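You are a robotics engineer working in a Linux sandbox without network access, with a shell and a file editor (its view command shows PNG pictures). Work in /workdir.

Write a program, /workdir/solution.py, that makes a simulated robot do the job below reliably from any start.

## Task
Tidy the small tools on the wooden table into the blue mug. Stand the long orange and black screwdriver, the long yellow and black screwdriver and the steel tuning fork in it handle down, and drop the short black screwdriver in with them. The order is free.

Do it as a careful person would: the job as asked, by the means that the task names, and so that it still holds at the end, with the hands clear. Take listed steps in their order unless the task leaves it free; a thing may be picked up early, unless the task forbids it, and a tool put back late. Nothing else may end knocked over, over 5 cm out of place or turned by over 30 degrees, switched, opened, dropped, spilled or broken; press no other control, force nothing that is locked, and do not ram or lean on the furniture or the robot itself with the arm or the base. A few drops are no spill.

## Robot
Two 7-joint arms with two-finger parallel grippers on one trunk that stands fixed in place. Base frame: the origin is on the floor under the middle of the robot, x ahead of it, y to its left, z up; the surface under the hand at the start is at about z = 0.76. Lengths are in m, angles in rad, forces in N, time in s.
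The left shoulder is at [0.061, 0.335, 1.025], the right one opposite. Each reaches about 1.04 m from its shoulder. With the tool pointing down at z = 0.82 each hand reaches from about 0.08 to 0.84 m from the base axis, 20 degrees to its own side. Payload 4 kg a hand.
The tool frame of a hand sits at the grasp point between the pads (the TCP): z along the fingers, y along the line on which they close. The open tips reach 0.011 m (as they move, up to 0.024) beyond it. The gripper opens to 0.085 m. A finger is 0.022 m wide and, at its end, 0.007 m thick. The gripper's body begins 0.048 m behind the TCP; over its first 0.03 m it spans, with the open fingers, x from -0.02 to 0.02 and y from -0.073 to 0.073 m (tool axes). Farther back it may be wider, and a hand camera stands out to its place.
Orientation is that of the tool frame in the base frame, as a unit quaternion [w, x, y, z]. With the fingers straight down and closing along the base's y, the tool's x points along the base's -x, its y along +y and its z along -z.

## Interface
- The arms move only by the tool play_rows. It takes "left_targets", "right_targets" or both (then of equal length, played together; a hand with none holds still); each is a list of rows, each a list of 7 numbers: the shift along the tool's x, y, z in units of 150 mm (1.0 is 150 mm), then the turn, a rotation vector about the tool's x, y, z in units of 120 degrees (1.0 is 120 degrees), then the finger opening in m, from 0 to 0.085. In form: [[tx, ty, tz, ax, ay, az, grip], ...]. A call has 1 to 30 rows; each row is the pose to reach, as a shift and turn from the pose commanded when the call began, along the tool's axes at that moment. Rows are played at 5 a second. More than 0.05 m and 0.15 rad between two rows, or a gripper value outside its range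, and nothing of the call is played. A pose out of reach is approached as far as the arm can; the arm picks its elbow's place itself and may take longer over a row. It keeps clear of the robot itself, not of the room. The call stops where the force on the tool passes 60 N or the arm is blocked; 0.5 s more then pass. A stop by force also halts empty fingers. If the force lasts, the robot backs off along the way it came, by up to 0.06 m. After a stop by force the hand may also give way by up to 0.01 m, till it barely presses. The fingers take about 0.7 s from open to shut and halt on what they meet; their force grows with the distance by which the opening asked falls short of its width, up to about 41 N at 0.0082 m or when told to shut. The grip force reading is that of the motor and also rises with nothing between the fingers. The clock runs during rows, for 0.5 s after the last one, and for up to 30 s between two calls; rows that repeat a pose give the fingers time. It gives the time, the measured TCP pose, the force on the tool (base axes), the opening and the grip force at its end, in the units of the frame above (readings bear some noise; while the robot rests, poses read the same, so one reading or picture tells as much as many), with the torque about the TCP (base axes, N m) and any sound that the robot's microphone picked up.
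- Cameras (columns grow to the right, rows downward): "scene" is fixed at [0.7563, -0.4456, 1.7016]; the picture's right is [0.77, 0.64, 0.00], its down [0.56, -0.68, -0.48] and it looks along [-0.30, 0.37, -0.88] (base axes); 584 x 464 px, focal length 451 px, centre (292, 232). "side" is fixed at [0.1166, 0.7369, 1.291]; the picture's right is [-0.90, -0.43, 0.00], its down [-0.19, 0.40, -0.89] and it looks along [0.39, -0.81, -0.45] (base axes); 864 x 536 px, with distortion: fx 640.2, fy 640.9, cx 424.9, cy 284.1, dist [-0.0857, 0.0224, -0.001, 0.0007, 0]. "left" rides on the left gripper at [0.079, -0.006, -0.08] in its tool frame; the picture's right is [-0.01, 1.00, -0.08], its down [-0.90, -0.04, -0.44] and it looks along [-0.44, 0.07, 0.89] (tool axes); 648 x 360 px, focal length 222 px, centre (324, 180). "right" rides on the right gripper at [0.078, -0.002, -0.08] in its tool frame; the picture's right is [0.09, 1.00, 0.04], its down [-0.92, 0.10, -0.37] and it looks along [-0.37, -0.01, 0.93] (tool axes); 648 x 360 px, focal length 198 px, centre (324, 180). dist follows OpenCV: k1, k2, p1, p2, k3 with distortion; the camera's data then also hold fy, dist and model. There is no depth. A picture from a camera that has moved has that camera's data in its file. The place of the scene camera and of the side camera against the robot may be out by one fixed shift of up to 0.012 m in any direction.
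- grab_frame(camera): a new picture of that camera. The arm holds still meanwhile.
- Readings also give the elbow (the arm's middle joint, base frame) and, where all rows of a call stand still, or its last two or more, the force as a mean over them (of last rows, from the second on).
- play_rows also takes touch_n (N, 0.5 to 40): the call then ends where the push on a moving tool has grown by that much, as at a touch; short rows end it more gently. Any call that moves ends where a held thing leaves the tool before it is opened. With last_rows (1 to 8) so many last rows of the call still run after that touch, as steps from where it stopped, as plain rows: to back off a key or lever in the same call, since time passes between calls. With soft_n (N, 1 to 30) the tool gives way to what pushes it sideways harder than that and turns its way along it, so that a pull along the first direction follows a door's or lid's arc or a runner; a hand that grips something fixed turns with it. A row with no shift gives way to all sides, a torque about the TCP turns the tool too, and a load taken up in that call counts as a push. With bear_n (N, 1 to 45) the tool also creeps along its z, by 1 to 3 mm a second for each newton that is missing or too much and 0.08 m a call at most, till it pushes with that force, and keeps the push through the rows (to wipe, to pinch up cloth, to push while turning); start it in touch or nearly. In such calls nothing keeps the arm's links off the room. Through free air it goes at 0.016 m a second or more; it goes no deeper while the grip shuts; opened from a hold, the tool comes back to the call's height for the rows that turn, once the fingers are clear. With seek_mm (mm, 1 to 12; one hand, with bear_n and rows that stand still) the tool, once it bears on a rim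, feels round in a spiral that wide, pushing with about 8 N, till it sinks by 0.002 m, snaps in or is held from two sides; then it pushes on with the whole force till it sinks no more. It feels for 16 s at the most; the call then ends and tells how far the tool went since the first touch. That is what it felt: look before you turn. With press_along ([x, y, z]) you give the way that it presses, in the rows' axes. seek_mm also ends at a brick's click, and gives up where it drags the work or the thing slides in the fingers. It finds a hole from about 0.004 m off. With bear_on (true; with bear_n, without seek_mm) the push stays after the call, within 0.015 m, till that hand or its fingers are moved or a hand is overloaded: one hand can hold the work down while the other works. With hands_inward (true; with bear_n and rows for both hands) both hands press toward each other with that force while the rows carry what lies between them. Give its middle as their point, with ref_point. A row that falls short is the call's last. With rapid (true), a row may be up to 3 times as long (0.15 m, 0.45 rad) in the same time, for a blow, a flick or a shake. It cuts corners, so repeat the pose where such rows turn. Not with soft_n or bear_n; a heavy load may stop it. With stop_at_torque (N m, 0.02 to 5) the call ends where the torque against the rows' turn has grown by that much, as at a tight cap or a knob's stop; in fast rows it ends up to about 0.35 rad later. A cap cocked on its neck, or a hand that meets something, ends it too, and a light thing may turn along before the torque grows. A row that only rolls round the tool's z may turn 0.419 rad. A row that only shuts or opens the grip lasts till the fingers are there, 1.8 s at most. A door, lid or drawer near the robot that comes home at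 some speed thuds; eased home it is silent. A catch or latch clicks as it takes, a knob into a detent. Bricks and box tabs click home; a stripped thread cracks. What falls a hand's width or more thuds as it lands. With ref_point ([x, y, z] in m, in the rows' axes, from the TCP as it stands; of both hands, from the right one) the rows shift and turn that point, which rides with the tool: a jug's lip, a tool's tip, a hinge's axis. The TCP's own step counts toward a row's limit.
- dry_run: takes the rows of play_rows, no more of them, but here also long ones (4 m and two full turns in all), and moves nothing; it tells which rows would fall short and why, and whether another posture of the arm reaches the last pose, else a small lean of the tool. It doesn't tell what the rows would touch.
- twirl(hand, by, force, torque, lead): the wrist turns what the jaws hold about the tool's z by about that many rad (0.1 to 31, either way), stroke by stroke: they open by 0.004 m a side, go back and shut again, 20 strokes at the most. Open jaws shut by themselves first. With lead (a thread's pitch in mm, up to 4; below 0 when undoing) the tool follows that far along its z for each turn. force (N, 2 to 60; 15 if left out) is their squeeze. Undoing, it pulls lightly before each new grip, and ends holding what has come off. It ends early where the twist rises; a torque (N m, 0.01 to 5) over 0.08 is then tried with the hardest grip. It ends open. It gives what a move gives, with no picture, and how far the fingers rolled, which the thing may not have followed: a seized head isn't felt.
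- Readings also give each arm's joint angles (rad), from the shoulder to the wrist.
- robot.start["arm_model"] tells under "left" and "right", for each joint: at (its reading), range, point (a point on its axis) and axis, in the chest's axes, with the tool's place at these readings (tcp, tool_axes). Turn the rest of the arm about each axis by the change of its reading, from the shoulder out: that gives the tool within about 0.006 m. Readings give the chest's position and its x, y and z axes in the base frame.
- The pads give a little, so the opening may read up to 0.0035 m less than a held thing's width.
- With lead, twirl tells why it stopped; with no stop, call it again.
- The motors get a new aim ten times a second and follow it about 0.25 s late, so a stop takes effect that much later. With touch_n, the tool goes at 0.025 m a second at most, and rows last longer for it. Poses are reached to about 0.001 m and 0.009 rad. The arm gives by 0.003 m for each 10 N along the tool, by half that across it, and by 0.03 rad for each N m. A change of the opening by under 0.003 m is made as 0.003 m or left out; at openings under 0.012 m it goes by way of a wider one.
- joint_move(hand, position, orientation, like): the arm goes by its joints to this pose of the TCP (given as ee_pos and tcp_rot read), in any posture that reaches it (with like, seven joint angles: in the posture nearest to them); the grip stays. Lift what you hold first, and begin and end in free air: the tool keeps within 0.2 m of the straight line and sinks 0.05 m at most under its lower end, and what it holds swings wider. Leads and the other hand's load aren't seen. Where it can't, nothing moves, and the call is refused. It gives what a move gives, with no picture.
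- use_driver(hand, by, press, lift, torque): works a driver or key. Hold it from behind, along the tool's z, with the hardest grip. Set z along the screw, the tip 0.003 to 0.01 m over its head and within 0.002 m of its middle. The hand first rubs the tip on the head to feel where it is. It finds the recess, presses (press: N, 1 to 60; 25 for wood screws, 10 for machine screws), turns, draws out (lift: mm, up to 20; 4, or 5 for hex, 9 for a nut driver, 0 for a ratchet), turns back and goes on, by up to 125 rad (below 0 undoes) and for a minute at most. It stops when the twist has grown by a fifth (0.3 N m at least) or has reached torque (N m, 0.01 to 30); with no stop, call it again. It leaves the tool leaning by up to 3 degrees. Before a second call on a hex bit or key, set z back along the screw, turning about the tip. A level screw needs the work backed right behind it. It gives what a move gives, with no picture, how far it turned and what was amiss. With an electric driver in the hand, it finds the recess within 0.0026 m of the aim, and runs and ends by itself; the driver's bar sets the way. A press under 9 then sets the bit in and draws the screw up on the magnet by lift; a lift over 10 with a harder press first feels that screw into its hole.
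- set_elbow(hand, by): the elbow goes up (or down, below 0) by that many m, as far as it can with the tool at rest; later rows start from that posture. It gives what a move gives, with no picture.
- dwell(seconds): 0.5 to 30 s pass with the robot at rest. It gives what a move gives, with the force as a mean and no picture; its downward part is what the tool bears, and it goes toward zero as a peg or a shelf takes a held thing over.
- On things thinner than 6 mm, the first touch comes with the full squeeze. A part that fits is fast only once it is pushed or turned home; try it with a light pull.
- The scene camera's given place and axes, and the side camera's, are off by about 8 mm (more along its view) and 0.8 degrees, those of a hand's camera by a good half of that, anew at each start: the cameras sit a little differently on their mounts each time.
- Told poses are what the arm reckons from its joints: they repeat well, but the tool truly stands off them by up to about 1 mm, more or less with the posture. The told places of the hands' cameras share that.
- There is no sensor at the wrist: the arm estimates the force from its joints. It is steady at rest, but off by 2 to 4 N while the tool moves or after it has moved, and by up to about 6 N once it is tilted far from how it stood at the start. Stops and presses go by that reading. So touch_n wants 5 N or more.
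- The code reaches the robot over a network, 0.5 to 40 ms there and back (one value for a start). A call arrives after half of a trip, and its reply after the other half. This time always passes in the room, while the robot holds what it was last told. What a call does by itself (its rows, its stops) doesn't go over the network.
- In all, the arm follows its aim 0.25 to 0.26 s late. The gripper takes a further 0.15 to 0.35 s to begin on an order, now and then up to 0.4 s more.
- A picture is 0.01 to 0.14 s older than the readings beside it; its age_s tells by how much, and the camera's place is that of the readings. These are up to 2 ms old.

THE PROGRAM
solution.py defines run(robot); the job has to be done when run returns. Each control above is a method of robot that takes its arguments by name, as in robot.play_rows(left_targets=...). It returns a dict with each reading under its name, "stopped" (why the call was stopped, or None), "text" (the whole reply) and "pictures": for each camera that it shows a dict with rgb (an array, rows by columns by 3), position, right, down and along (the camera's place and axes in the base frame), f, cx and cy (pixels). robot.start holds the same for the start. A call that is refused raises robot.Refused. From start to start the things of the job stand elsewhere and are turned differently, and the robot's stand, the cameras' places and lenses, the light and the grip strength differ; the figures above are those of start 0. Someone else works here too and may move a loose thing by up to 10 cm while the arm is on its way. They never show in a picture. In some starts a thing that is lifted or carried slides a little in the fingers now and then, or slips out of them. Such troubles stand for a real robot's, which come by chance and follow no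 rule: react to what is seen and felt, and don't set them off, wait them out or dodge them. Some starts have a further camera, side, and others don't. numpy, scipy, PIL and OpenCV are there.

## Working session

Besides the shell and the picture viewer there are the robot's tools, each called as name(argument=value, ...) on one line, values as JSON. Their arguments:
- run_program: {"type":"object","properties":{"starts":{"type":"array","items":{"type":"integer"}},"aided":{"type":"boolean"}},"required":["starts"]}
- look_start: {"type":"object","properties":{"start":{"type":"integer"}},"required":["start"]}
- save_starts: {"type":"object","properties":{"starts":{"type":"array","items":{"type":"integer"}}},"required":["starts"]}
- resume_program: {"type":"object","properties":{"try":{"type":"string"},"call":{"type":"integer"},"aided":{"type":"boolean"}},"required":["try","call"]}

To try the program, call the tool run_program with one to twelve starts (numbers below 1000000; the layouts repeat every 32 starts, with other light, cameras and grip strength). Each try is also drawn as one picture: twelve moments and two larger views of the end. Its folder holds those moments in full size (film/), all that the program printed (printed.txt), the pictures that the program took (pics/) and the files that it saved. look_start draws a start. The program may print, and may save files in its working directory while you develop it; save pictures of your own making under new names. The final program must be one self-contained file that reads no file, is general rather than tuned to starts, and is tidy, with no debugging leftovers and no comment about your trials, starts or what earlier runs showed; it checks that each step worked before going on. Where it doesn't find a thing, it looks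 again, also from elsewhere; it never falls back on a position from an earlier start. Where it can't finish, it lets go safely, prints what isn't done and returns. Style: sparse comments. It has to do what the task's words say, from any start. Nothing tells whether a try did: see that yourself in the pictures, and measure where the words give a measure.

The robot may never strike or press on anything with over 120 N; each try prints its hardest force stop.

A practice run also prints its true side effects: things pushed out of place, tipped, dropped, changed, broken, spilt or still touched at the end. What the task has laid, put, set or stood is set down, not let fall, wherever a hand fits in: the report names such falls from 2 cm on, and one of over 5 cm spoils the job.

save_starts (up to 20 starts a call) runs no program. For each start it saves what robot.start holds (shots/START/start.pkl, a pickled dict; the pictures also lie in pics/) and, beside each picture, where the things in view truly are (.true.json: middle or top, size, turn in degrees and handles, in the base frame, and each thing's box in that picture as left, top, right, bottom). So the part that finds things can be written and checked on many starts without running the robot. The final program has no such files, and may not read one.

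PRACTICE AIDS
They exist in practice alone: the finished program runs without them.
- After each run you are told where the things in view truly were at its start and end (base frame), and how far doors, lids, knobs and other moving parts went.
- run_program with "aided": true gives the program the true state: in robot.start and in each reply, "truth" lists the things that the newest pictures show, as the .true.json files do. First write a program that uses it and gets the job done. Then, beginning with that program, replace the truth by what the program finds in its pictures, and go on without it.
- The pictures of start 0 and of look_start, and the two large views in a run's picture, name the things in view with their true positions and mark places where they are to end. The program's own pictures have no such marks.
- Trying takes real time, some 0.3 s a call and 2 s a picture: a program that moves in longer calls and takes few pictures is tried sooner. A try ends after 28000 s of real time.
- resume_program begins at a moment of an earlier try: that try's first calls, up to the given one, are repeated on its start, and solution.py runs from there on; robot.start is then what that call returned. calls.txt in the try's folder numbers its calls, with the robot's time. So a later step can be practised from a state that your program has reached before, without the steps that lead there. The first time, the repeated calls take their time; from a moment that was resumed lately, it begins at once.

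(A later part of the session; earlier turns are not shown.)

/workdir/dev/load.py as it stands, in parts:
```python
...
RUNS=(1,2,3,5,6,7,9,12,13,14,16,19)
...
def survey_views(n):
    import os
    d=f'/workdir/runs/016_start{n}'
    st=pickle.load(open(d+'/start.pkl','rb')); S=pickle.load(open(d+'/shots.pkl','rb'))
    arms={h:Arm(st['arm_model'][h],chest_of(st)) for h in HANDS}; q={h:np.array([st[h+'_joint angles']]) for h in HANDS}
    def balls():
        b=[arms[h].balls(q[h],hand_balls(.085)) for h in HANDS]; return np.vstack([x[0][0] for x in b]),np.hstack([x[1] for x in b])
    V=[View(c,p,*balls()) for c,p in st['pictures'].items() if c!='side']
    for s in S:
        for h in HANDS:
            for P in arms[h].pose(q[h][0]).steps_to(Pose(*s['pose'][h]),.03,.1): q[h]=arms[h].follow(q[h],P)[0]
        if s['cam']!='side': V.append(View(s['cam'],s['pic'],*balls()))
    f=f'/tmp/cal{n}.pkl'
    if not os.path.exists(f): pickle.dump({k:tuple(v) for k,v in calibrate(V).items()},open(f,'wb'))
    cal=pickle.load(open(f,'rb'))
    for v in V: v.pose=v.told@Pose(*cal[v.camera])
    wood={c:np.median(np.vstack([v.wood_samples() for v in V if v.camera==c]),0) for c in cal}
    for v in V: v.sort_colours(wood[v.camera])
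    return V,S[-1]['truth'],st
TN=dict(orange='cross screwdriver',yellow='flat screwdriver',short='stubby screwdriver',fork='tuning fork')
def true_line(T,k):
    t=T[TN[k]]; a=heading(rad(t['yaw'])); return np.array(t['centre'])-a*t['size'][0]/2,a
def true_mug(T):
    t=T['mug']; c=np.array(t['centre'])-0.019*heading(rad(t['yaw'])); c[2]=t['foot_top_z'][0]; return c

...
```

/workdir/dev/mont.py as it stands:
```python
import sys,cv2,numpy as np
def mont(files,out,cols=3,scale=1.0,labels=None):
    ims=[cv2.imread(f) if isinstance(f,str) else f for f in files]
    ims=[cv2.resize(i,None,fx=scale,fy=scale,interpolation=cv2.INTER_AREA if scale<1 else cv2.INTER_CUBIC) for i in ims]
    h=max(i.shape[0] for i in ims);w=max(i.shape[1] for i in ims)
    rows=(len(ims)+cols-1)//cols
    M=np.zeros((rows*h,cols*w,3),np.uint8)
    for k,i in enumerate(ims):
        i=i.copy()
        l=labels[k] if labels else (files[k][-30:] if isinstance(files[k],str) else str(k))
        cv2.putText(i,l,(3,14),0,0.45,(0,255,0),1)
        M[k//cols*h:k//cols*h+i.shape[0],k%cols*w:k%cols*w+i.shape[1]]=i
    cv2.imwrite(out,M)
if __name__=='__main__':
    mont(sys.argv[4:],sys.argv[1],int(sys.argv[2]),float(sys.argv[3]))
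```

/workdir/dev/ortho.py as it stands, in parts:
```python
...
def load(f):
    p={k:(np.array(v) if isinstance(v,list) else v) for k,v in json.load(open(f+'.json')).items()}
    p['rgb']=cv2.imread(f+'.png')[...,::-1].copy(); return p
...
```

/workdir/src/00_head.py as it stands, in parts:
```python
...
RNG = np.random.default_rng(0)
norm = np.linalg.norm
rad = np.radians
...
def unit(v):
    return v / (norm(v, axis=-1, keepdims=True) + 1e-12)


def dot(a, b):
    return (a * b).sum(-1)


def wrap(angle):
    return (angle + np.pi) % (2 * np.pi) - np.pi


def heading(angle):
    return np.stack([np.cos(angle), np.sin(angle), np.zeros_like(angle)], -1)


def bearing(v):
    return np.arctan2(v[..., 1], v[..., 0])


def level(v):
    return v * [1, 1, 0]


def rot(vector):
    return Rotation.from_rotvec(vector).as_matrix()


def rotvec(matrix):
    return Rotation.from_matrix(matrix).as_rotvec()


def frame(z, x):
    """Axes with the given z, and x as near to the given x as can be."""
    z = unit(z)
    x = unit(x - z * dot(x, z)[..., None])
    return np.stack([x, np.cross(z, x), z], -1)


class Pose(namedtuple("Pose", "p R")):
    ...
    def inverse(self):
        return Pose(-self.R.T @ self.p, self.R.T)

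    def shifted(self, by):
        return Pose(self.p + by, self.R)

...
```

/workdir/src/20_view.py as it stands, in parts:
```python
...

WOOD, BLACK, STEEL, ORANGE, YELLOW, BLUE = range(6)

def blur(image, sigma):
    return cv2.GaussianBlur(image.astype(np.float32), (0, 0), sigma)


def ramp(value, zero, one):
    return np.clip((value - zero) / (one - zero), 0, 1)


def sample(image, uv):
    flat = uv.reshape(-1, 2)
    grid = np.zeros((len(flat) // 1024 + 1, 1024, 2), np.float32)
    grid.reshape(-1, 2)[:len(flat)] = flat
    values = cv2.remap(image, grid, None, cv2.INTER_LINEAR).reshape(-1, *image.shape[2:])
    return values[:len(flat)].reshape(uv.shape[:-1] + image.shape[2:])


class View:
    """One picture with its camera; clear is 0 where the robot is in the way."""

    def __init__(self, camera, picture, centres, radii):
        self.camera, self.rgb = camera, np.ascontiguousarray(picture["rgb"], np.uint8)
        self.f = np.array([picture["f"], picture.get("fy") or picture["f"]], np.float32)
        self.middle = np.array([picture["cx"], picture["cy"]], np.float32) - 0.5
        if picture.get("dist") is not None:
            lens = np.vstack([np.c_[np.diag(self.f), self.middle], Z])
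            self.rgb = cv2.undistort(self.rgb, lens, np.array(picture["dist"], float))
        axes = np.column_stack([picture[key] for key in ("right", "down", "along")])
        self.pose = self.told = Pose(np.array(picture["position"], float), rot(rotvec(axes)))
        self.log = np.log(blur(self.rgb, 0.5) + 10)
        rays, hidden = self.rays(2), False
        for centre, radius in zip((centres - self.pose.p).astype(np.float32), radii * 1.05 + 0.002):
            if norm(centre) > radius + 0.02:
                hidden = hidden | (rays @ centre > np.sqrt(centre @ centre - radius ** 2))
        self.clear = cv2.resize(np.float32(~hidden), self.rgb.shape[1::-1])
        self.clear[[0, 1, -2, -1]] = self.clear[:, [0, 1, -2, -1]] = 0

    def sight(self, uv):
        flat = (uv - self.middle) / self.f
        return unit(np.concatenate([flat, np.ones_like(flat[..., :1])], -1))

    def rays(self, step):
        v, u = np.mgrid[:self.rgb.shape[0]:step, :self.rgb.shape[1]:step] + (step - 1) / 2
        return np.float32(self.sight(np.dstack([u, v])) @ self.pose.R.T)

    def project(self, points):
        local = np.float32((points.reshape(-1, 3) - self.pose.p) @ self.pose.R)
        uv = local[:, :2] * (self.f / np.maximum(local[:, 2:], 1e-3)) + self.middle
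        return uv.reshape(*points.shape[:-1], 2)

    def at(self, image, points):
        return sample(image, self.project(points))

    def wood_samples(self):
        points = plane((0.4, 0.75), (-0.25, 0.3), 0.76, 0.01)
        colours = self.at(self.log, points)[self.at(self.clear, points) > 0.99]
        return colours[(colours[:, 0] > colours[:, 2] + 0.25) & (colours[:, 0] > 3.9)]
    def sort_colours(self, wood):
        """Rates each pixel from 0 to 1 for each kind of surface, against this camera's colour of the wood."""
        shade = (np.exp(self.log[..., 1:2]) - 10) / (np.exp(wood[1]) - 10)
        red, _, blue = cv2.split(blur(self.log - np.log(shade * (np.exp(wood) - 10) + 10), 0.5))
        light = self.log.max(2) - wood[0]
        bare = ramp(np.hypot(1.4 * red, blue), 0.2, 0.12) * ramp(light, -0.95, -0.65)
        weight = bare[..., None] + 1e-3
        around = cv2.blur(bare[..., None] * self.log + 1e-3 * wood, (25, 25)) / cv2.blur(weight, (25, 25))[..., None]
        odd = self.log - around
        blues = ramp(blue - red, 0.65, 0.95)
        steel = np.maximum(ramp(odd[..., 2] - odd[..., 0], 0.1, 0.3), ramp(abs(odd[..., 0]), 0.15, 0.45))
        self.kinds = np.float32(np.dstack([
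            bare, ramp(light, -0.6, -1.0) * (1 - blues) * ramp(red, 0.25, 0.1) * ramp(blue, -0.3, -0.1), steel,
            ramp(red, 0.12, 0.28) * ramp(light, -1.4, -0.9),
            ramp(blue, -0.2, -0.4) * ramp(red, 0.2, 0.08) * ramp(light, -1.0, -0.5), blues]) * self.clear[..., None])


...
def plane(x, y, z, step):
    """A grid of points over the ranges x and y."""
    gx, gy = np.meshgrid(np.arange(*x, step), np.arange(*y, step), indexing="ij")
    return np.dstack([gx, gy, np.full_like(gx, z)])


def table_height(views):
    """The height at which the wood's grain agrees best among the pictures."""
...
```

View /tmp/m.png

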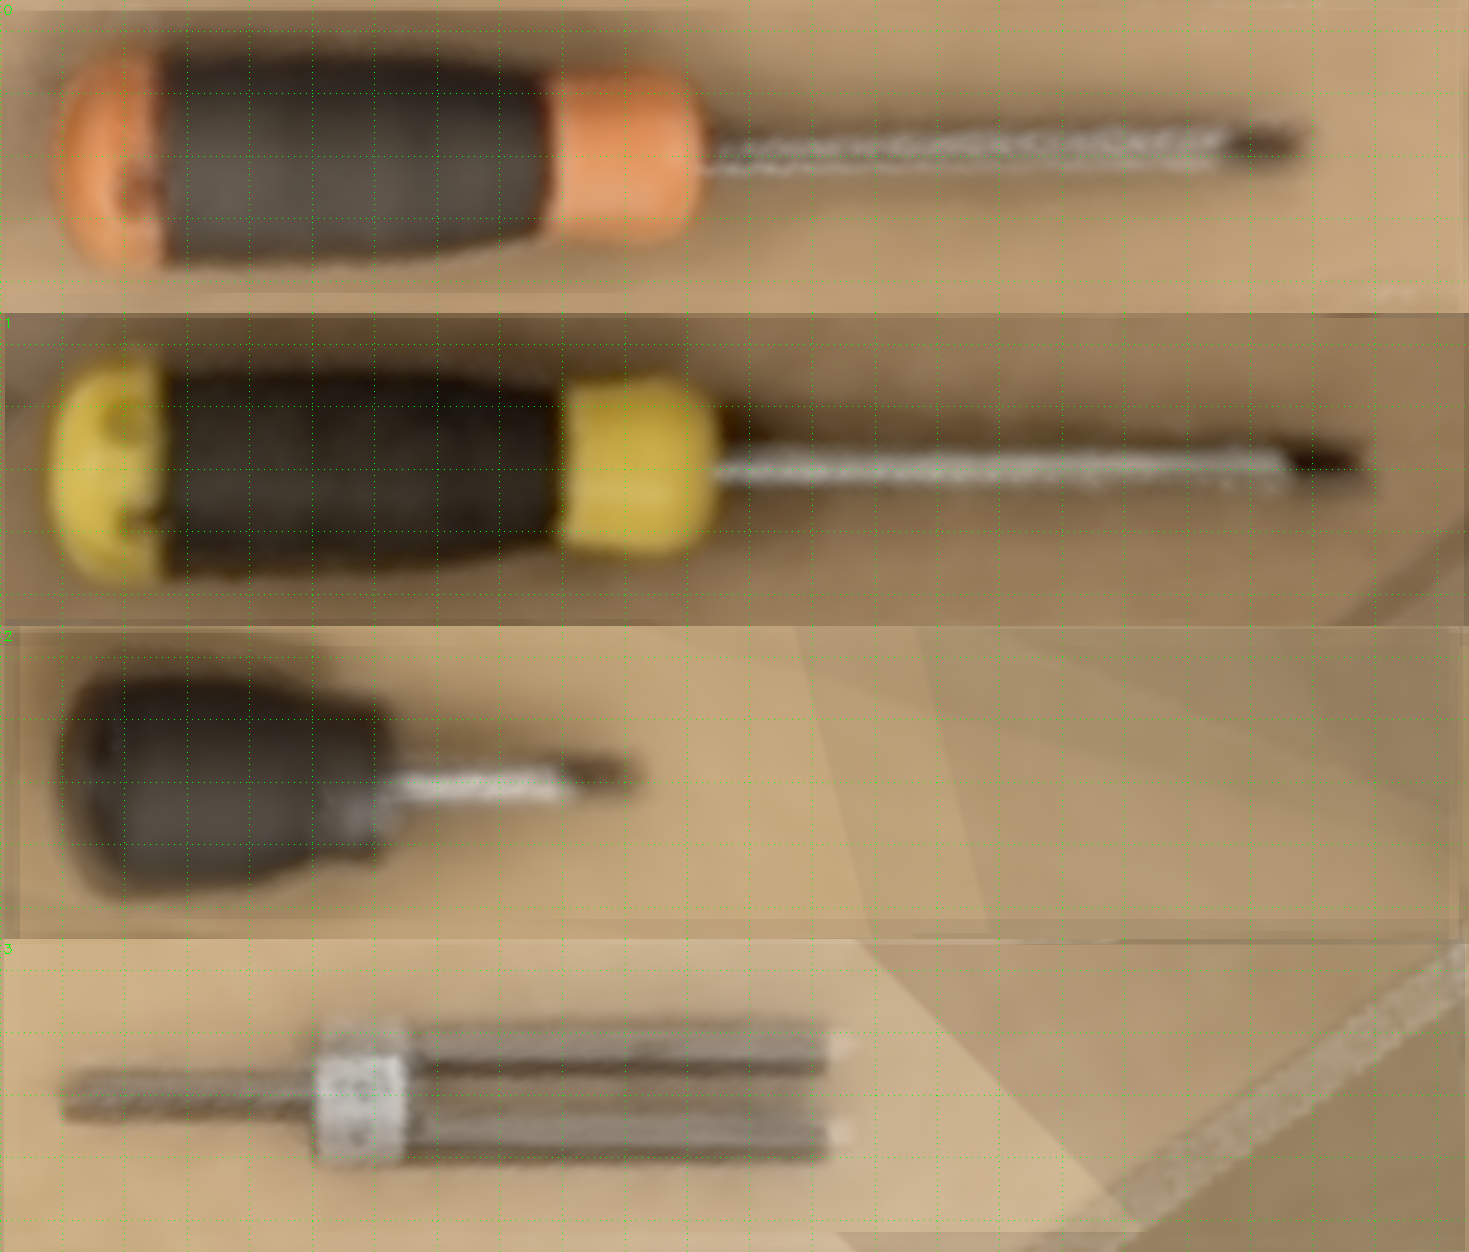

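```bash
cd /workdir && python3 - <<'E'
f='/workdir/src/20_view.py'; s=open(f).read()
a=s.index("class View:"); b=s.index("    def sight(")
s=s[:a]+'''class View:
    """One picture with its camera; clear is 0 where the robot is in the way."""

    def __init__(self, camera, picture, robot_balls, offset):
        self.camera, self.robot_balls = camera, robot_balls
        self.rgb = np.ascontiguousarray(picture["rgb"], np.uint8)
        self.f = np.array([picture["f"], picture.get("fy") or picture["f"]], np.float32)
        self.middle = np.array([picture["cx"], picture["cy"]], np.float32) - 0.5
        if picture.get("dist") is not None:
            lens = np.vstack([np.c_[np.diag(self.f), self.middle], Z])
            self.rgb = cv2.undistort(self.rgb, lens, np.array(picture["dist"], float))
        axes = np.column_stack([picture[key] for key in ("right", "down", "along")])
        self.told = Pose(np.array(picture["position"], float), rot(rotvec(axes)))
        smooth = blur(self.rgb, 0.5)
        self.log = np.log(smooth + 10)
        gy, gx = np.gradient(smooth, axis=(0, 1)) / (blur(self.rgb, 3) + 25)
        size = np.sqrt(dot(gx, gx) + dot(gy, gy)) + 1e-6
        fine = np.dstack([dot(gx, gx) - dot(gy, gy), 2 * dot(gx, gy)]) / (size * (size + 0.3))[..., None]
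        self.edges = (1.6 * blur(fine, 2.5), np.float32(fine))
        self.correct(offset)

    def correct(self, offset):
        self.pose = self.told @ offset
        rays, hidden = self.rays(2), False
        for *centre, radius in self.robot_balls:
            centre, radius = np.float32(centre - self.pose.p), radius * 1.05 + 0.001
            if norm(centre) > radius + 0.02:
                hidden = hidden | (rays @ centre > np.sqrt(centre @ centre - radius ** 2))
        self.clear = cv2.resize(np.float32(~hidden), self.rgb.shape[1::-1])
        self.clear[[0, 1, -2, -1]] = self.clear[:, [0, 1, -2, -1]] = 0

'''+s[b:]
s=s.replace("WOOD, BLACK, STEEL, ORANGE, YELLOW, BLUE = range(6)","WOOD, BLACK, STEEL, ORANGE, YELLOW, BLUE, PLAIN = range(7)")
s=s.replace("""        self.kinds = np.float32(np.dstack([
            bare, ramp(light, -0.6, -1.0) * (1 - blues) * ramp(red, 0.25, 0.1) * ramp(blue, -0.3, -0.1), steel,
            ramp(red, 0.12, 0.28) * ramp(light, -1.4, -0.9),
            ramp(blue, -0.2, -0.4) * ramp(red, 0.2, 0.08) * ramp(light, -1.0, -0.5), blues]) * self.clear[..., None])
""","""        black = ramp(light - np.clip(blue - red, -0.5, 0.25), -0.75, -1.25) * (1 - blues)
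        orange = ramp(red, 0.12, 0.28) * ramp(light, -1.4, -0.9)
        yellow = ramp(blue, -0.2, -0.4) * ramp(red, 0.2, 0.08) * ramp(light, -1.0, -0.5)
        self.kinds = np.float32(np.dstack([bare, black, steel, orange, yellow, blues, 1 - steel]))
        self.kinds *= self.clear[..., None]
""")
open(f,'w').write(s)
f='/workdir/src/00_head.py'; s=open(f).read()
s+='''

STILL = Pose(np.zeros(3), np.eye(3))
'''
open(f,'w').write(s)
f='/workdir/dev/load.py'; s=open(f).read()
s=s.replace("return np.vstack([x[0][0] for x in b]),np.hstack([x[1] for x in b])","return np.vstack([np.c_[x[0][0],x[1]] for x in b]),STILL")
s=s.replace("v.pose=v.told@Pose(*cal[v.camera])","v.correct(Pose(*cal[v.camera]))")
s+='''
def draw(v,items,centre,half=60,zoom=3):
    c=v.project(centre[None])[0]; o=c-half
    im=cv2.warpAffine((255*(v.rgb[...,::-1]/255.)**.65).astype(np.uint8),np.array([[zoom,0,-o[0]*zoom],[0,zoom,-o[1]*zoom]],float),(int(2*half*zoom),)*2,flags=cv2.INTER_CUBIC)
    for sh,P,col in items:
        pts=P(sh.outline(P.inverse()(v.pose.p))[0])
        for u in (v.project(pts)-o)*zoom:
            if abs(u).max()<5000: cv2.circle(im,(int(round(u[0])),int(round(u[1]))),1,col,-1)
    return im
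'''
open(f,'w').write(s)
E
cat > src/30_shapes.py <<'E'
# ---------------------------------------------------------------- the things


class Shape:
    """A thing in its own frame: the origin at its butt, z along it; lying on the table, x is up.

    rods: (from, to, y, radius from, radius to, kind); ends: (middle, y, radius, signed depth);
    rings: (place, radius, half the visible arc in degrees).
    """

    def __init__(self, name, rods, ends, rings, rest=0.0):
        self.name, self.ends, self.rings, self.rest = name, ends, rings, rest
        self.length = max(rod[1] for rod in rods)
        stations = []
        for part, (start, stop, y, first, last, kind) in enumerate(rods):
            count = int(np.ceil((stop - start) / 0.007))
            stations += [(0, y, start + (stop - start) * t, first + (last - first) * t, kind, part)
                         for t in (np.arange(count) + 0.5) / count]
        stations = np.array(stations)
        self.balls, (self.kinds, self.parts) = stations[:, :4], stations[:, 4:].T.astype(int)

    def outline(self, eye):
        """Points and normals of the edges seen from the eye, and the spots of the surface that face it."""
        facing = unit(level(eye))
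        across = np.cross(Z, facing)
        middles, radii = self.balls[:, :3], self.balls[:, 3:]
        points = [middles + radii * across, middles - radii * across]
        normals = [np.tile(across, (2 * len(radii), 1))]
        for place, y, radius, depth in self.ends:
            onward = np.sign(depth) * unit(np.cross(eye - place * Z, across))
            ways = heading(rad(np.linspace(-55, 55, 8 if radius > 0.005 else 3)))[:, :2] @ [onward, across]
            points.append([0, y, place] + ways * [radius, radius, abs(depth)])
            normals.append(unit(ways / [radius, radius, abs(depth)]))
        for place, radius, arc in self.rings:
            ways = heading(rad(np.linspace(-arc, arc, 2 + int(radius * arc * 7))))[:, :2] @ [facing, across]
            points.append(place * Z + radius * ways)
            normals.append(unit(np.cross(np.cross(Z, ways), eye - points[-1])))
        return np.vstack(points), np.vstack(normals), middles + radii * facing

    def placed(self, pose):
        return np.c_[pose(self.balls[:, :3]), self.balls[:, 3]]

    def middle(self, pose):
        return pose(Z * self.length / 2)

    def lying(self, middle, way, table):
        return Pose(level(middle - way * self.length / 2) + Z * (table + self.rest), frame(level(way), Z))


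def long_driver(name, colour, length):
    rods = [(0.008, 0.017, 0, 0.0158, 0.0168, colour), (0.017, 0.055, 0, 0.0167, 0.0162, BLACK),
            (0.055, 0.08, 0, 0.0162, 0.013, BLACK), (0.08, 0.1, 0, 0.0133, 0.014, colour),
            (0.107, length, 0, 0.003, 0.003, STEEL)]
    ends = [(0.012, 0, 0.0165, -0.012), (0.097, 0, 0.014, 0.008), (length - 0.004, 0, 0.003, 0.004)]
    return Shape(name, rods, ends, [(0.017, 0.0165, 55), (0.08, 0.013, 55)], 0.0157)


MUG_RADIUS, MUG_BORE, MUG_HEIGHT, MUG_FLOOR = 0.039, 0.0345, 0.095, 0.006
MUG = Shape("mug", [(0.004, 0.091, 0, MUG_RADIUS - 0.001, MUG_RADIUS, BLUE)], [],
            [(0, MUG_RADIUS - 0.001, 70), (MUG_HEIGHT, MUG_RADIUS - 0.0005, 176)])
ORANGE_DRIVER = long_driver("orange screwdriver", ORANGE, 0.2)
YELLOW_DRIVER = long_driver("yellow screwdriver", YELLOW, 0.21)
STUBBY = Shape("short screwdriver",
               [(0.008, 0.028, 0, 0.017, 0.0175, BLACK), (0.028, 0.05, 0, 0.017, 0.0125, BLACK),
                (0.055, 0.092, 0, 0.003, 0.003, STEEL)],
               [(0.012, 0, 0.0178, -0.012), (0.048, 0, 0.013, 0.005), (0.088, 0, 0.003, 0.004)], [], 0.0167)
FORK = Shape("tuning fork",
             [(0, 0.04, 0, 0.003, 0.003, STEEL)] + [(0.04, 0.122, y, 0.0032, 0.0032, STEEL) for y in (-0.007, 0.007)],
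             [(0.001, 0, 0.003, -0.001)] + [(s, y, 0.003, depth) for y in (-0.007, 0.007)
                                            for s, depth in ((0.041, -0.001), (0.121, 0.001))], [], 0.003)
LONG = (ORANGE_DRIVER, YELLOW_DRIVER)
TOOLS = (*LONG, STUBBY, FORK)

Fit = namedtuple("Fit", "pose quality seen")


def behind_mug(eye, points, mug):
    """Whether the mug's wall stands between the eye and each point."""
    start, way = points - mug, eye - points
    a, b = dot(level(way), way), dot(level(start), way)
    room = b * b - a * (dot(level(start), start) - MUG_RADIUS ** 2)
    t = (-b + np.sqrt(np.maximum(room, 0)) * np.array([[-1], [1]])) / a
    return (room > 0) & ((t > 0) & (t < 1) & (start[:, 2] + t * way[:, 2] < MUG_HEIGHT + 0.003)).any(0)


def likeness(shape, views, pose, shifts, spins, fine, mug=None):
    """How well the pictures show the shape at each small move from the pose, and how much of it they see."""
    total, seen = np.zeros(len(shifts)), 0.0
    for view in views:
        points, normals, spots = shape.outline(pose.inverse()(view.pose.p))
        local, n = np.vstack([points, spots]), len(points)
        weight = view.at(view.clear, pose(local)) / len(local)
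        weight *= min(1.0, view.f[0] / norm(view.pose.p - shape.middle(pose)) / 1000) ** 2
        if mug is not None:
            weight *= ~behind_mug(view.pose.p, pose(local), mug)
        if not weight.any():
            continue
        angle = 2 * bearing(view.project(pose(points + 1e-3 * normals)) - view.project(pose(points)))
        uv = view.project(pose(local @ spins.transpose(0, 2, 1) + shifts[:, None]))
        total += 2 * dot(sample(view.edges[fine], uv[:, :n]), heading(angle)[:, :2]) @ weight[:n]
        total += sample(view.kinds, uv[:, n:])[:, np.arange(len(spots)), shape.kinds] @ weight[n:]
        seen += weight.sum()
    return total / (seen + 1e-6), seen


def fit(shape, views, guess, spread, pivot=None, mug=None, penalty=None, crowd=150):
    """The pose near the guess that the pictures show; spread: three shifts and three turns in its own axes."""
    pivot = Z * (shape.length / 2 if pivot is None else pivot)

    def moves(x):
        spins = rot(x[:, 3:] * spread[3:])
        return x[:, :3] * spread[:3] + pivot - spins @ pivot, spins

    best, root = np.zeros((1, 6)), np.eye(6)
    for turn in range(13):
        x = np.vstack([best, best.mean(0) + RNG.normal(size=(crowd * (3 if turn < 2 else 1), 6)) @ root.T])
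        shifts, spins = moves(x)
        pose = guess @ Pose(shifts[0], spins[0])
        quality, seen = likeness(shape, views, pose, (shifts - shifts[0]) @ spins[0], spins[0].T @ spins, turn > 3, mug)
        score = quality - 0.003 * dot(x, x)
        if penalty:
            score -= penalty(guess(shifts), guess.R @ spins)
        order = np.argsort(-score)[:crowd // 7]
        best = x[order]
        root = np.linalg.cholesky(0.25 * root @ root.T + 0.9 * np.cov(best.T))
    return Fit(guess @ Pose(shifts[order[0]], spins[order[0]]), quality[order[0]], seen)


def fit_lying(shape, views, guess, mug=None):
    return fit(shape, views, guess, [0.0004, 0.004, 0.004, 0.06, 0, 0], mug=mug)


def fit_mug(views, place):
    return fit(MUG, views, STILL.shifted(place), [0.004, 0.004, 0.0004, 0, 0, 0])


def consensus(views, points, mug=None):
    """The mean rating of the points over the pictures that see them, and the weight of those."""
    flat = points.reshape(-1, 3)
    total, weights = 0, 1e-3
    for view in views:
        offset = view.pose.p - flat
        weight = np.minimum(1, (view.f[0] / 1000) ** 2 * abs(offset[:, 2]) / norm(offset, axis=1) ** 3)
        if mug is not None:
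            weight *= ~behind_mug(view.pose.p, flat, mug)
        uv = view.project(flat)
        total, weights = total + weight[:, None] * sample(view.kinds, uv), weights + weight * sample(view.clear, uv)
    return np.float32(total / weights[:, None]).reshape(*points.shape[:-1], -1), weights.reshape(points.shape[:-1])


def peaks(scores, places, count, apart):
    """The indices of the best few scores at distinct places."""
    scores = scores.copy()
    while count and scores.size and scores.max() > 0:
        best, count = scores.argmax(), count - 1
        yield best
        scores[(norm(places - places[best], axis=1) < apart) | (scores < 0.35 * scores[best])] = 0


AREA = ((0.08, 1.1), (-0.6, 0.6))


def find_mug(views, table):
    feet = plane(*AREA, table, 0.005).reshape(-1, 3)
    blue, rest, seen = 0, 0, 0.5
    for view in views:
        facing = unit(level(view.pose.p - feet))
        across = np.cross(Z, facing)
        wall = [feet + MUG_RADIUS * (np.cos(a) * facing + np.sin(a) * across) + Z * z
                for a in (-0.8, 0, 0.8) for z in (0.015, 0.08)]
        beside = [feet + 0.05 * (Z + across), feet + 0.05 * (Z - across), feet + Z * MUG_HEIGHT, feet + 0.05 * facing]
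        uv = view.project(np.array(wall + beside))
        rating, weight = sample(view.kinds[..., BLUE], uv), sample(view.clear, uv).min(0)
        blue, rest, seen = blue + weight * rating[:6].mean(0), rest + weight * rating[6:].mean(0), seen + weight
    fits = [fit_mug(views, feet[i]) for i in peaks((blue - rest) / seen - 0.25, feet, 3, 0.03)]
    return max(fits, key=lambda found: found.quality * min(1, found.seen / 0.3), default=None)


def find_tool(shape, views, table, mug, allowed):
    """Searches the table top for a lying tool; allowed(points) tells where it may be."""
    step = 0.002
    grid = plane(*AREA, table + shape.rest, step)
    kinds = consensus(views, grid, mug)[0]
    lead = shape.balls[shape.parts == 0].mean(0)[2]
    seeds = grid[::2, ::2][kinds[::2, ::2, shape.kinds[0]] > 0.35]
    seeds = seeds[allowed(seeds) & (sample(blur(kinds[..., WOOD], 8), (seeds - grid[0, 0])[:, 1::-1] / step) > 0.1)]
    rim = np.array([abs(y) + r + (0.012 if r > 0.01 else 0.009) for _, y, _, r in shape.balls])
    places = shape.balls[:, 2]
    groups = [(shape.balls[shape.parts == part, 1:3], shape.kinds[shape.parts == part][0]) for part in set(shape.parts)]
    around = PLAIN if shape is FORK else WOOD
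    groups += [(np.c_[sign * rim, places][::2], around) for sign in (1, -1)]
    groups += [(np.array([[0, -0.012], [0, shape.length + 0.012]]), around)]
    ways = heading(rad(np.arange(0, 360, 4)))
    scores = np.ones((len(seeds), len(ways)))
    for spots, kind in groups:
        offsets = (spots[:, 1:] - lead) * ways[:, None] + spots[:, :1] * np.cross(Z, ways)[:, None]
        uv = np.float32((seeds - grid[0, 0])[:, None, None, 1::-1] / step) + np.float32(offsets[..., 1::-1] / step)
        scores *= 0.1 + 0.9 * sample(blur(kinds[..., kind], 0.7), uv).mean(2)
    middles = (seeds[:, None] + ways * (shape.length / 2 - lead)).reshape(-1, 3)
    ways = np.tile(ways, (len(seeds), 1))
    fits = [(fit_lying(shape, views, shape.lying(middles[i], ways[i], table), mug), scores.flat[i])
            for i in peaks(scores.ravel(), np.c_[middles, 0.03 * ways], 4, 0.025)]
    return max(fits, key=lambda pair: pair[0].quality * pair[1] ** 0.2, default=[None])[0]
E
cat > dev/t_find.py <<'E'
exec(open('/workdir/dev/load.py').read())
SH=dict(orange=ORANGE_DRIVER,yellow=YELLOW_DRIVER,short=STUBBY,fork=FORK)
ims=[]
for n in RUNS:
    V,T,st=survey_views(n); z=table_height(V); t=time.time()
    m=find_mug(V,z); out=[n,'mug',((m.pose.p-true_mug(T))*1000).round(1),round(m.quality,2)]
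    taken=np.array([[*m.pose.p,.04]])
    for k,sh in SH.items():
        f=find_tool(sh,V,z,m.pose.p,lambda p:(cdist(p,taken[:,:3])-taken[:,3]).min(1)>.006)
        taken=np.vstack([taken,sh.placed(f.pose)])
        p,a=true_line(T,k); e=frame(a,Z).T@(sh.middle(f.pose)-p-a*sh.length/2)
        out+=['|',k[0],(e*1000).round(1),round(np.degrees(wrap(bearing(f.pose.z)-bearing(a))),1),round(f.quality,2),round(f.seen,1)]
    print(*out,round(time.time()-t,1))
E
python3 dev/t_find.py
```

```text
1 mug [-1.5  1.1  0.7] 0.93 | o [ 0.4  1.7 -1.2] -1.7 0.72 3.1 | y [-0.4 -3.  -1.3] 2.0 0.74 1.5 | s [-0.1  2.   0.5] -5.0 0.76 2.7 | f [0.6 0.1 0.7] 0.3 0.79 2.2 7.8
2 mug [ 0.5 -2.4  0.6] 0.89 | o [-0.4 -0.7 -2.1] 0.3 0.66 3.3 | y [-0.3 -0.1  0.7] 0.2 0.64 2.0 | s [-0.4 -0.3 -0. ] 1.0 0.65 2.8 | f [ 0.2 -0.5 -0.1] -0.2 0.8 2.5 6.2
3 mug [0.6 0.1 0.7] 0.9 | o [-0.6 -1.  -1.7] 1.7 0.63 2.7 | y [-0.6  1.7 -1.2] -1.0 0.72 2.2 | s [-0.3 -0.8  0.4] 0.7 0.67 2.6 | f [ 0.2 -0.4  0.4] -0.1 0.73 2.4 6.7
5 mug [1.2 1.5 1.9] 0.85 | o [ 0.1  2.  -2.4] -0.3 0.63 3.1 | y [ 0.5  0.3 -2.8] -2.8 0.73 1.3 | s [ 0.3 -0.3  1.1] 3.2 0.72 3.1 | f [ 1.2  0.8 -0.2] -0.3 0.75 3.3 7.0
6 mug [-0.8  0.8  1.2] 0.86 | o [ 0.2  0.3 -1.1] 0.2 0.62 2.6 | y [ 0.2 -1.8  2.5] 2.0 0.64 3.0 | s [ 0.1  0.7 -0.9] -2.5 0.68 3.7 | f [ 0.7 -0.4  1.1] -0.2 0.72 2.4 7.2
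7 mug [-2.1 -1.6  0.8] 0.82 | o [ 0.5 -1.2 -2.2] -0.7 0.6 3.8 | y [0.4 0.4 0.4] -1.5 0.72 3.0 | s [ 1.2 18.9  0.4] 10.9 0.44 1.9 | f [ 0.7 -1.5  1.7] 0.1 0.65 1.4 8.0
9 mug [-0.4 -0.8 -0.1] 0.84 | o [-0.4 -1.3 -0.8] 0.6 0.64 2.5 | y [-0.4  0.1 -1.2] 1.3 0.7 2.0 | s [-0.5 -1.9 -0.1] 3.2 0.65 2.5 | f [-0.5  1.  -0.1] 0.1 0.68 3.0 7.1
12 mug [-1.4 -0.6 -0.2] 0.8 | o [-0.3  2.7 -2.3] -2.1 0.57 2.8 | y [-0.3 -2.4  0. ] 2.9 0.63 1.7 | s [-0.5  0.2 -0.1] -2.2 0.76 3.3 | f [-0.7  1.   0.8] 0.1 0.74 2.7 8.3
13 mug [1.4 1.4 0.9] 0.89 | o [-0.4  0.9 -2.1] -0.8 0.67 3.1 | y [-0.6  1.2 -0.5] -0.9 0.72 1.3 | s [-0.4  1.4  0.3] -3.6 0.79 2.3 | f [ 0.1 -0.3  0. ] 0.2 0.78 3.4 7.5
14 mug [0.8 2.6 1.3] 0.89 | o [ 0.6  1.3 -1.1] -0.5 0.63 2.3 | y [ 0.7  2.9 -0.6] -2.9 0.66 2.3 | s [ 0.9 16.4 -1.4] 10.3 0.45 2.6 | f [ 0.5 -0.6  0.3] 0.6 0.7 2.5 7.8
16 mug [0.3 2.5 0.5] 0.79 | o [ 0.4  0.4 -2.6] 0.1 0.57 2.1 | y [0.6 0.7 0.2] 0.2 0.72 3.3 | s [ 0.9 -1.4 -0.1] 0.9 0.7 1.9 | f [ 0.5  0.2 -0.3] 0.4 0.72 3.0 7.4
19 mug [-0.6 -1.8  1.5] 0.85 | o [ 1.   0.4 -2.8] -1.7 0.71 3.2 | y [   0.6   -5.  -106.6] 179.1 0.44 0.8 | s [-0.   1.3  0.3] -1.7 0.71 3.7 | f [ 1.4 -0.4  1.1] 0.1 0.7 3.5 7.6
```

```bash
cd /workdir && cat > /tmp/t.py <<'E'
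exec(open('/workdir/dev/load.py').read())
SH=dict(orange=ORANGE_DRIVER,yellow=YELLOW_DRIVER,short=STUBBY,fork=FORK)
ims=[]
for n,k in ((14,'yellow'),(1,'short'),(14,'short'),(14,'mug'),(19,'yellow')):
    V,T,st=survey_views(n); z=table_height(V)
    if k=='mug': sh=MUG; g=STILL.shifted(true_mug(T)); f=fit_mug(V,g.p)
    else:
        sh=SH[k]; p,a=true_line(T,k); g=sh.lying(p+a*sh.length/2,a,z); f=fit_lying(sh,V,g)
    print(f.quality)
    c=sh.middle(g); vs=sorted([v for v in V if v.at(v.clear,c[None])[0]>.9],key=lambda v:-v.f[0]/norm(v.pose.p-c))[:5]
    for v in (vs*5)[:5]:
        half=v.f[0]/((c-v.pose.p)@v.pose.z)*max(.075,sh.length*.6)
        ims.append(draw(v,[(sh,g,(0,0,255)),(sh,f.pose,(0,255,0))],c,half,170/half))
mont(ims,'/tmp/m.png',5,1)
E
python3 /tmp/t.py
```

```text
0.6570176438671536
0.759064564597065
0.7049223558235516
0.8747093401773124
0.5925853064820208
```

View /tmp/m.png

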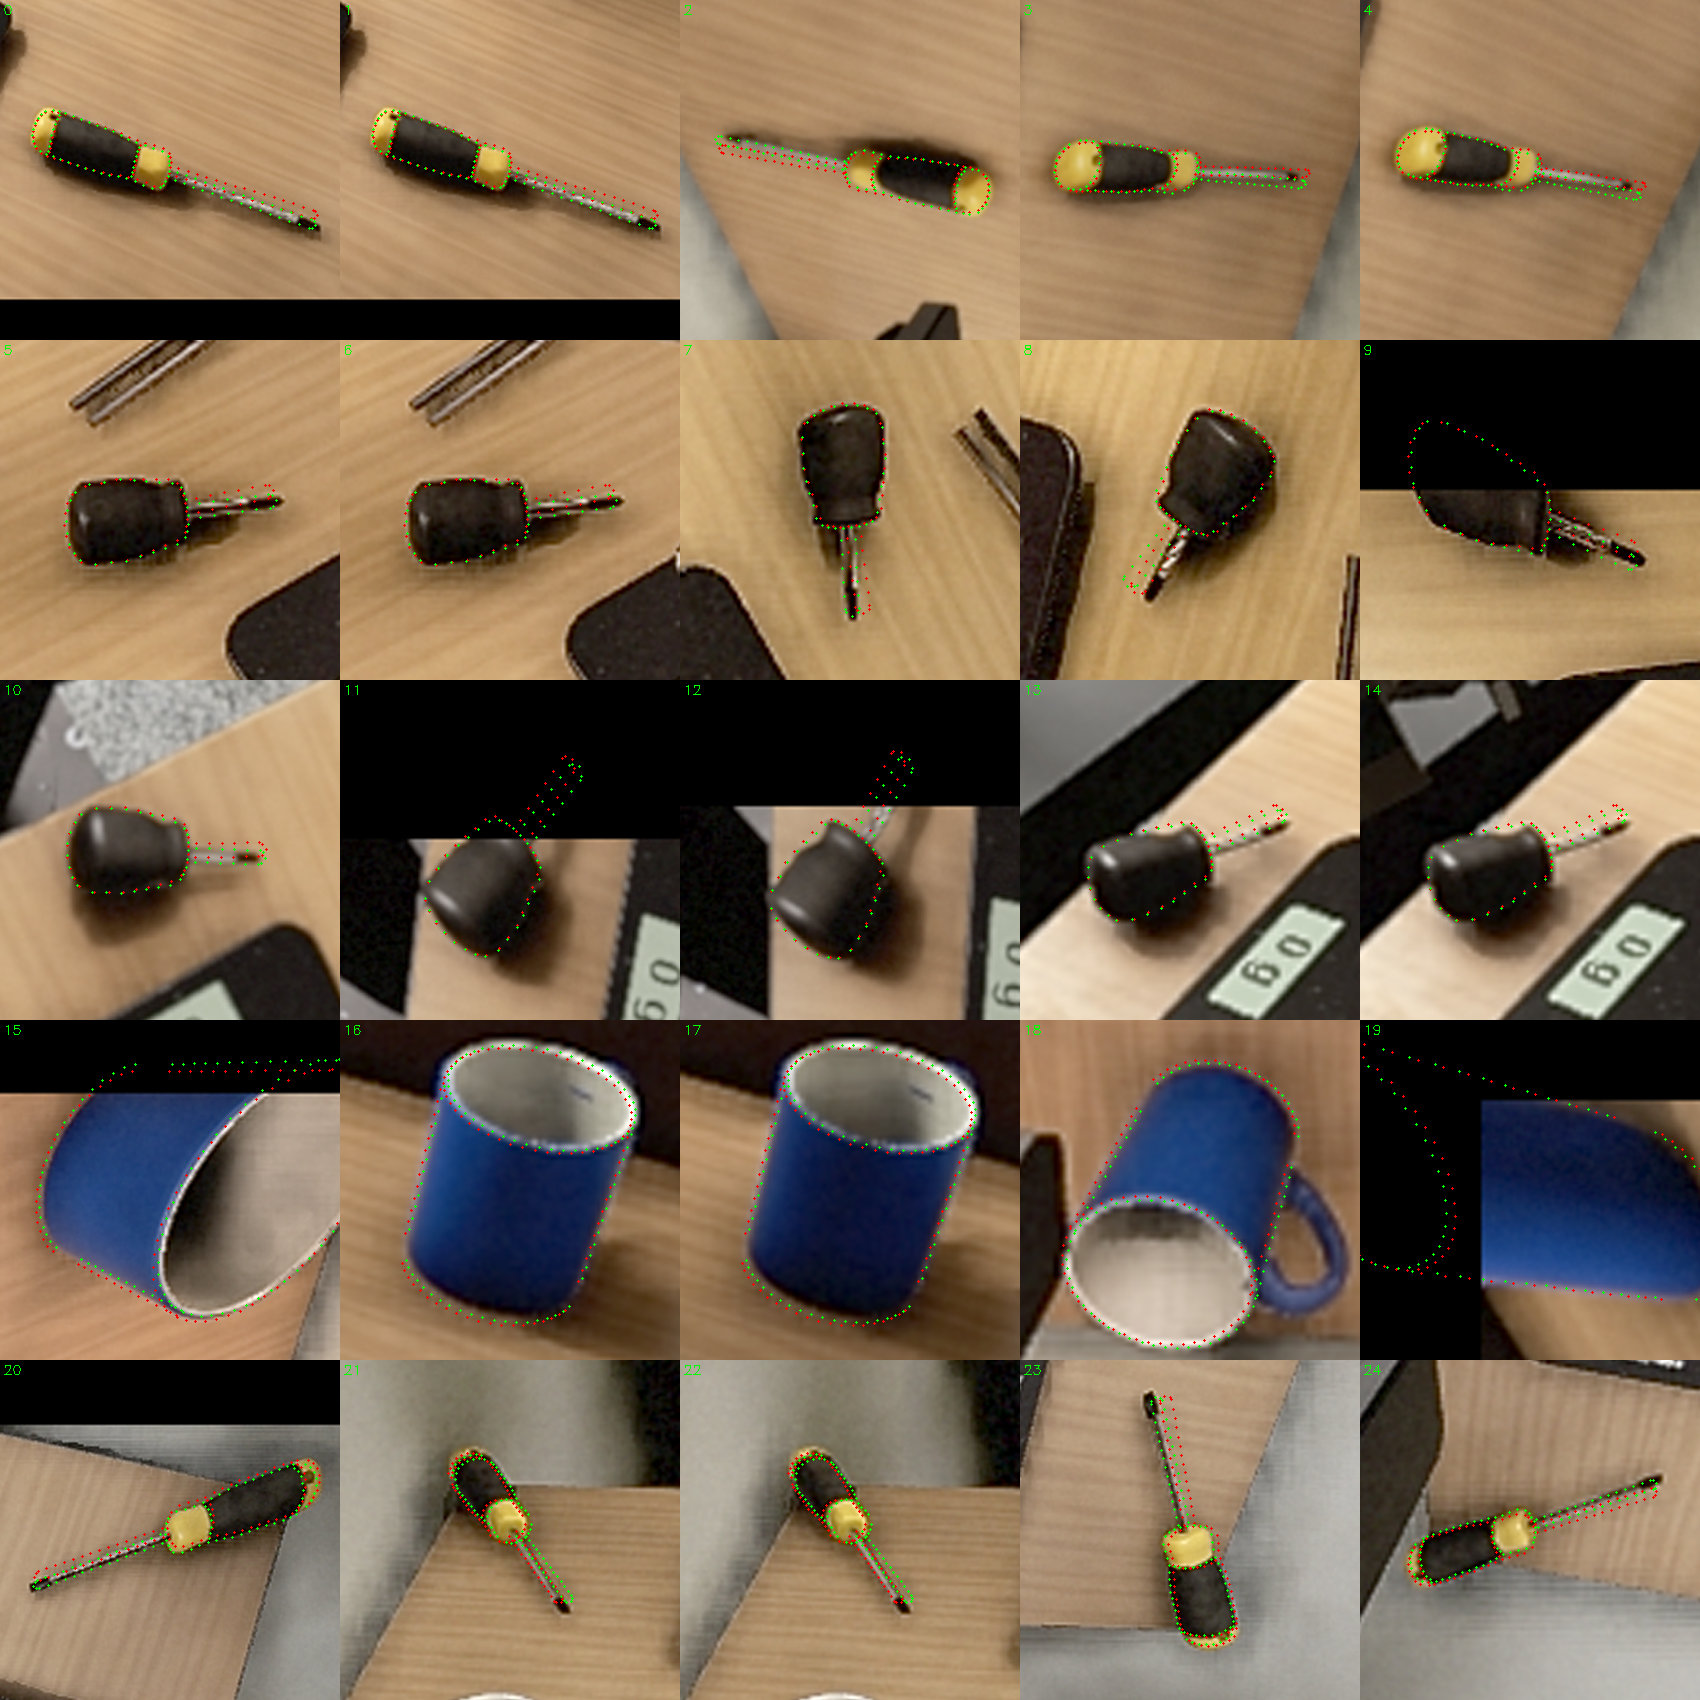

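```bash
cd /workdir && cat > /tmp/t.py <<'E'
exec(open('/workdir/dev/load.py').read())
SH=dict(orange=ORANGE_DRIVER,yellow=YELLOW_DRIVER,short=STUBBY,fork=FORK)
acc={k:[] for k in list(TN)+['mug']}
res=0.00016
for n in RUNS:
    V,T,st=survey_views(n); z=table_height(V); out=[n]
    for k,sh in list(SH.items())+[('mug',MUG)]:
        if k=='mug': f=fit_mug(V,true_mug(T)); u,w=np.meshgrid(np.arange(-.01,.225,res),np.arange(-.045,.045,res))
        else:
            u,w=np.meshgrid(np.arange(-.01,.225,res),np.arange(-.025,.025,res))
            p,a=true_line(T,k); g=sh.lying(p+a*sh.length/2,a,z); f=fit(sh,V,g,[.003,.003,.003,.04,.05,0],pivot=.03)
            e=frame(a,Z).T@(f.pose.p-p); e[0]=f.pose.p[2]-z
            out+=['|',k[0],(e*1000).round(1),round(np.degrees(wrap(bearing(f.pose.z)-bearing(a))),1),round(np.degrees(f.pose.z[2]),1),round(f.quality,2)]
        p,a=f.pose.p,f.pose.z
        for v in V:
            d=v.pose.p-(p+a*.06)
            if k=='fork' or v.camera=='scene' or abs(unit(d)@a)>(.65 if k=='mug' else .2) or norm(d)>.45: continue
            P=p+u[...,None]*a+w[...,None]*unit(np.cross(d,a))
            if v.at(v.clear,P[::20,:int(sh.length/res):20]).min()<.99: continue
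            acc[k].append(v.at(v.rgb.astype(np.float32),P))
    print(*out)
ims=[]
for k,a in acc.items():
    if not a: continue
    ref=np.mean(a,0); print(k,len(a))
    im=(255*(ref[...,::-1]/255)**.6).astype(np.uint8)
    for x in np.arange(0,.235,.01): im[::6,int(x/res)]=(0,255,0)
    for y in np.arange(.005,len(im)*res,.01): im[int(y/res),::6]=(0,255,0)
    ims.append(im)
cv2.imwrite('/tmp/m.png',np.vstack(ims))
E
python3 /tmp/t.py
```

```text
1 | o [17.3 -0.5 -1.1] -0.7 -3.1 0.82 | y [16.3 -0.2 -0.5] 0.3 -2.3 0.83 | s [19.4  0.2  0.8] 0.1 -6.9 0.91 | f [2.9 0.3 0.7] 0.2 0.3 0.79
2 | o [16.6 -0.7 -2.2] -0.5 -2.9 0.75 | y [17.7 -0.3  0.2] -0.4 -3.2 0.79 | s [17.2 -0.6  0.7] -1.2 -5.5 0.79 | f [ 2.3 -1.  -0.1] -0.3 0.2 0.8
3 | o [17.3  0.9 -1.8] 0.1 -3.5 0.78 | y [16.9  0.2 -0.9] -0.3 -2.7 0.82 | s [18.3 -0.8  1.5] -0.4 -6.0 0.83 | f [ 2.4 -0.6  0.3] -0.2 0.2 0.73
5 | o [16.   1.3 -1.7] -0.2 -2.9 0.73 | y [16.9 -3.4 -1. ] -0.7 -3.9 0.85 | s [18.   1.1  1.6] 0.1 -6.2 0.88 | f [ 2.5  0.6 -0.2] -0.1 -0.1 0.75
6 | o [17.4  0.1 -1.6] -0.7 -3.2 0.72 | y [17.8  0.4  2.4] 0.0 -3.3 0.78 | s [18.7 -0.5  0.5] -0.7 -6.5 0.84 | f [ 2.5 -0.5  1. ] -0.2 0.1 0.72
7 | o [16.4 -2.3 -1.8] -0.4 -2.7 0.72 | y [16.9 -1.1  0.3] -0.2 -3.1 0.87 | s [18.2 -0.8  0.4] -2.1 -5.5 0.77 | f [ 3.1 -1.2  1.3] 0.2 0.3 0.65
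9 | o [17.  -0.5 -1.6] 0.2 -2.9 0.76 | y [17.9  1.  -0.7] -0.0 -2.8 0.83 | s [18.5 -0.5  0.5] -0.1 -6.5 0.77 | f [ 3.4  1.1 -0.1] 0.2 -0.6 0.68
12 | o [17.9  0.8 -2. ] 0.2 -3.4 0.65 | y [16.7 -0.3 -0. ] -0.7 -2.9 0.76 | s [17.8 -1.4  0.5] -1.1 -6.2 0.91 | f [3.  1.1 0.7] 0.1 -0.2 0.75
13 | o [17.4  0.2 -2.1] -0.1 -3.2 0.78 | y [17.9  0.   0. ] -0.3 -3.0 0.79 | s [18.4 -0.5  1.2] -0.5 -6.2 0.86 | f [ 3.7 -0.3  0.1] 0.0 -0.7 0.78
14 | o [16.7  0.7 -1.1] 0.0 -3.0 0.7 | y [16.9 -0.9 -0.5] -0.7 -2.8 0.81 | s [17.6 -0.1  1. ] -0.9 -5.7 0.8 | f [2.6 0.2 0.3] 0.8 0.4 0.7
16 | o [16.9  0.3 -2. ] -0.2 -3.5 0.74 | y [17.6  0.9  0. ] -0.0 -2.7 0.81 | s [18.  -1.   0.5] -0.1 -5.2 0.79 | f [ 4.   0.5 -0.1] 0.4 -0.5 0.72
19 | o [19.3 -1.3 -2.6] -0.8 -2.9 0.77 | y [18.8 -2.3  1.9] -0.1 -3.6 0.76 | s [19.1  0.   0.7] -1.0 -6.2 0.82 | f [5.4 0.2 1.5] 0.3 -0.6 0.73
orange 15
yellow 6
short 11
mug 7
```

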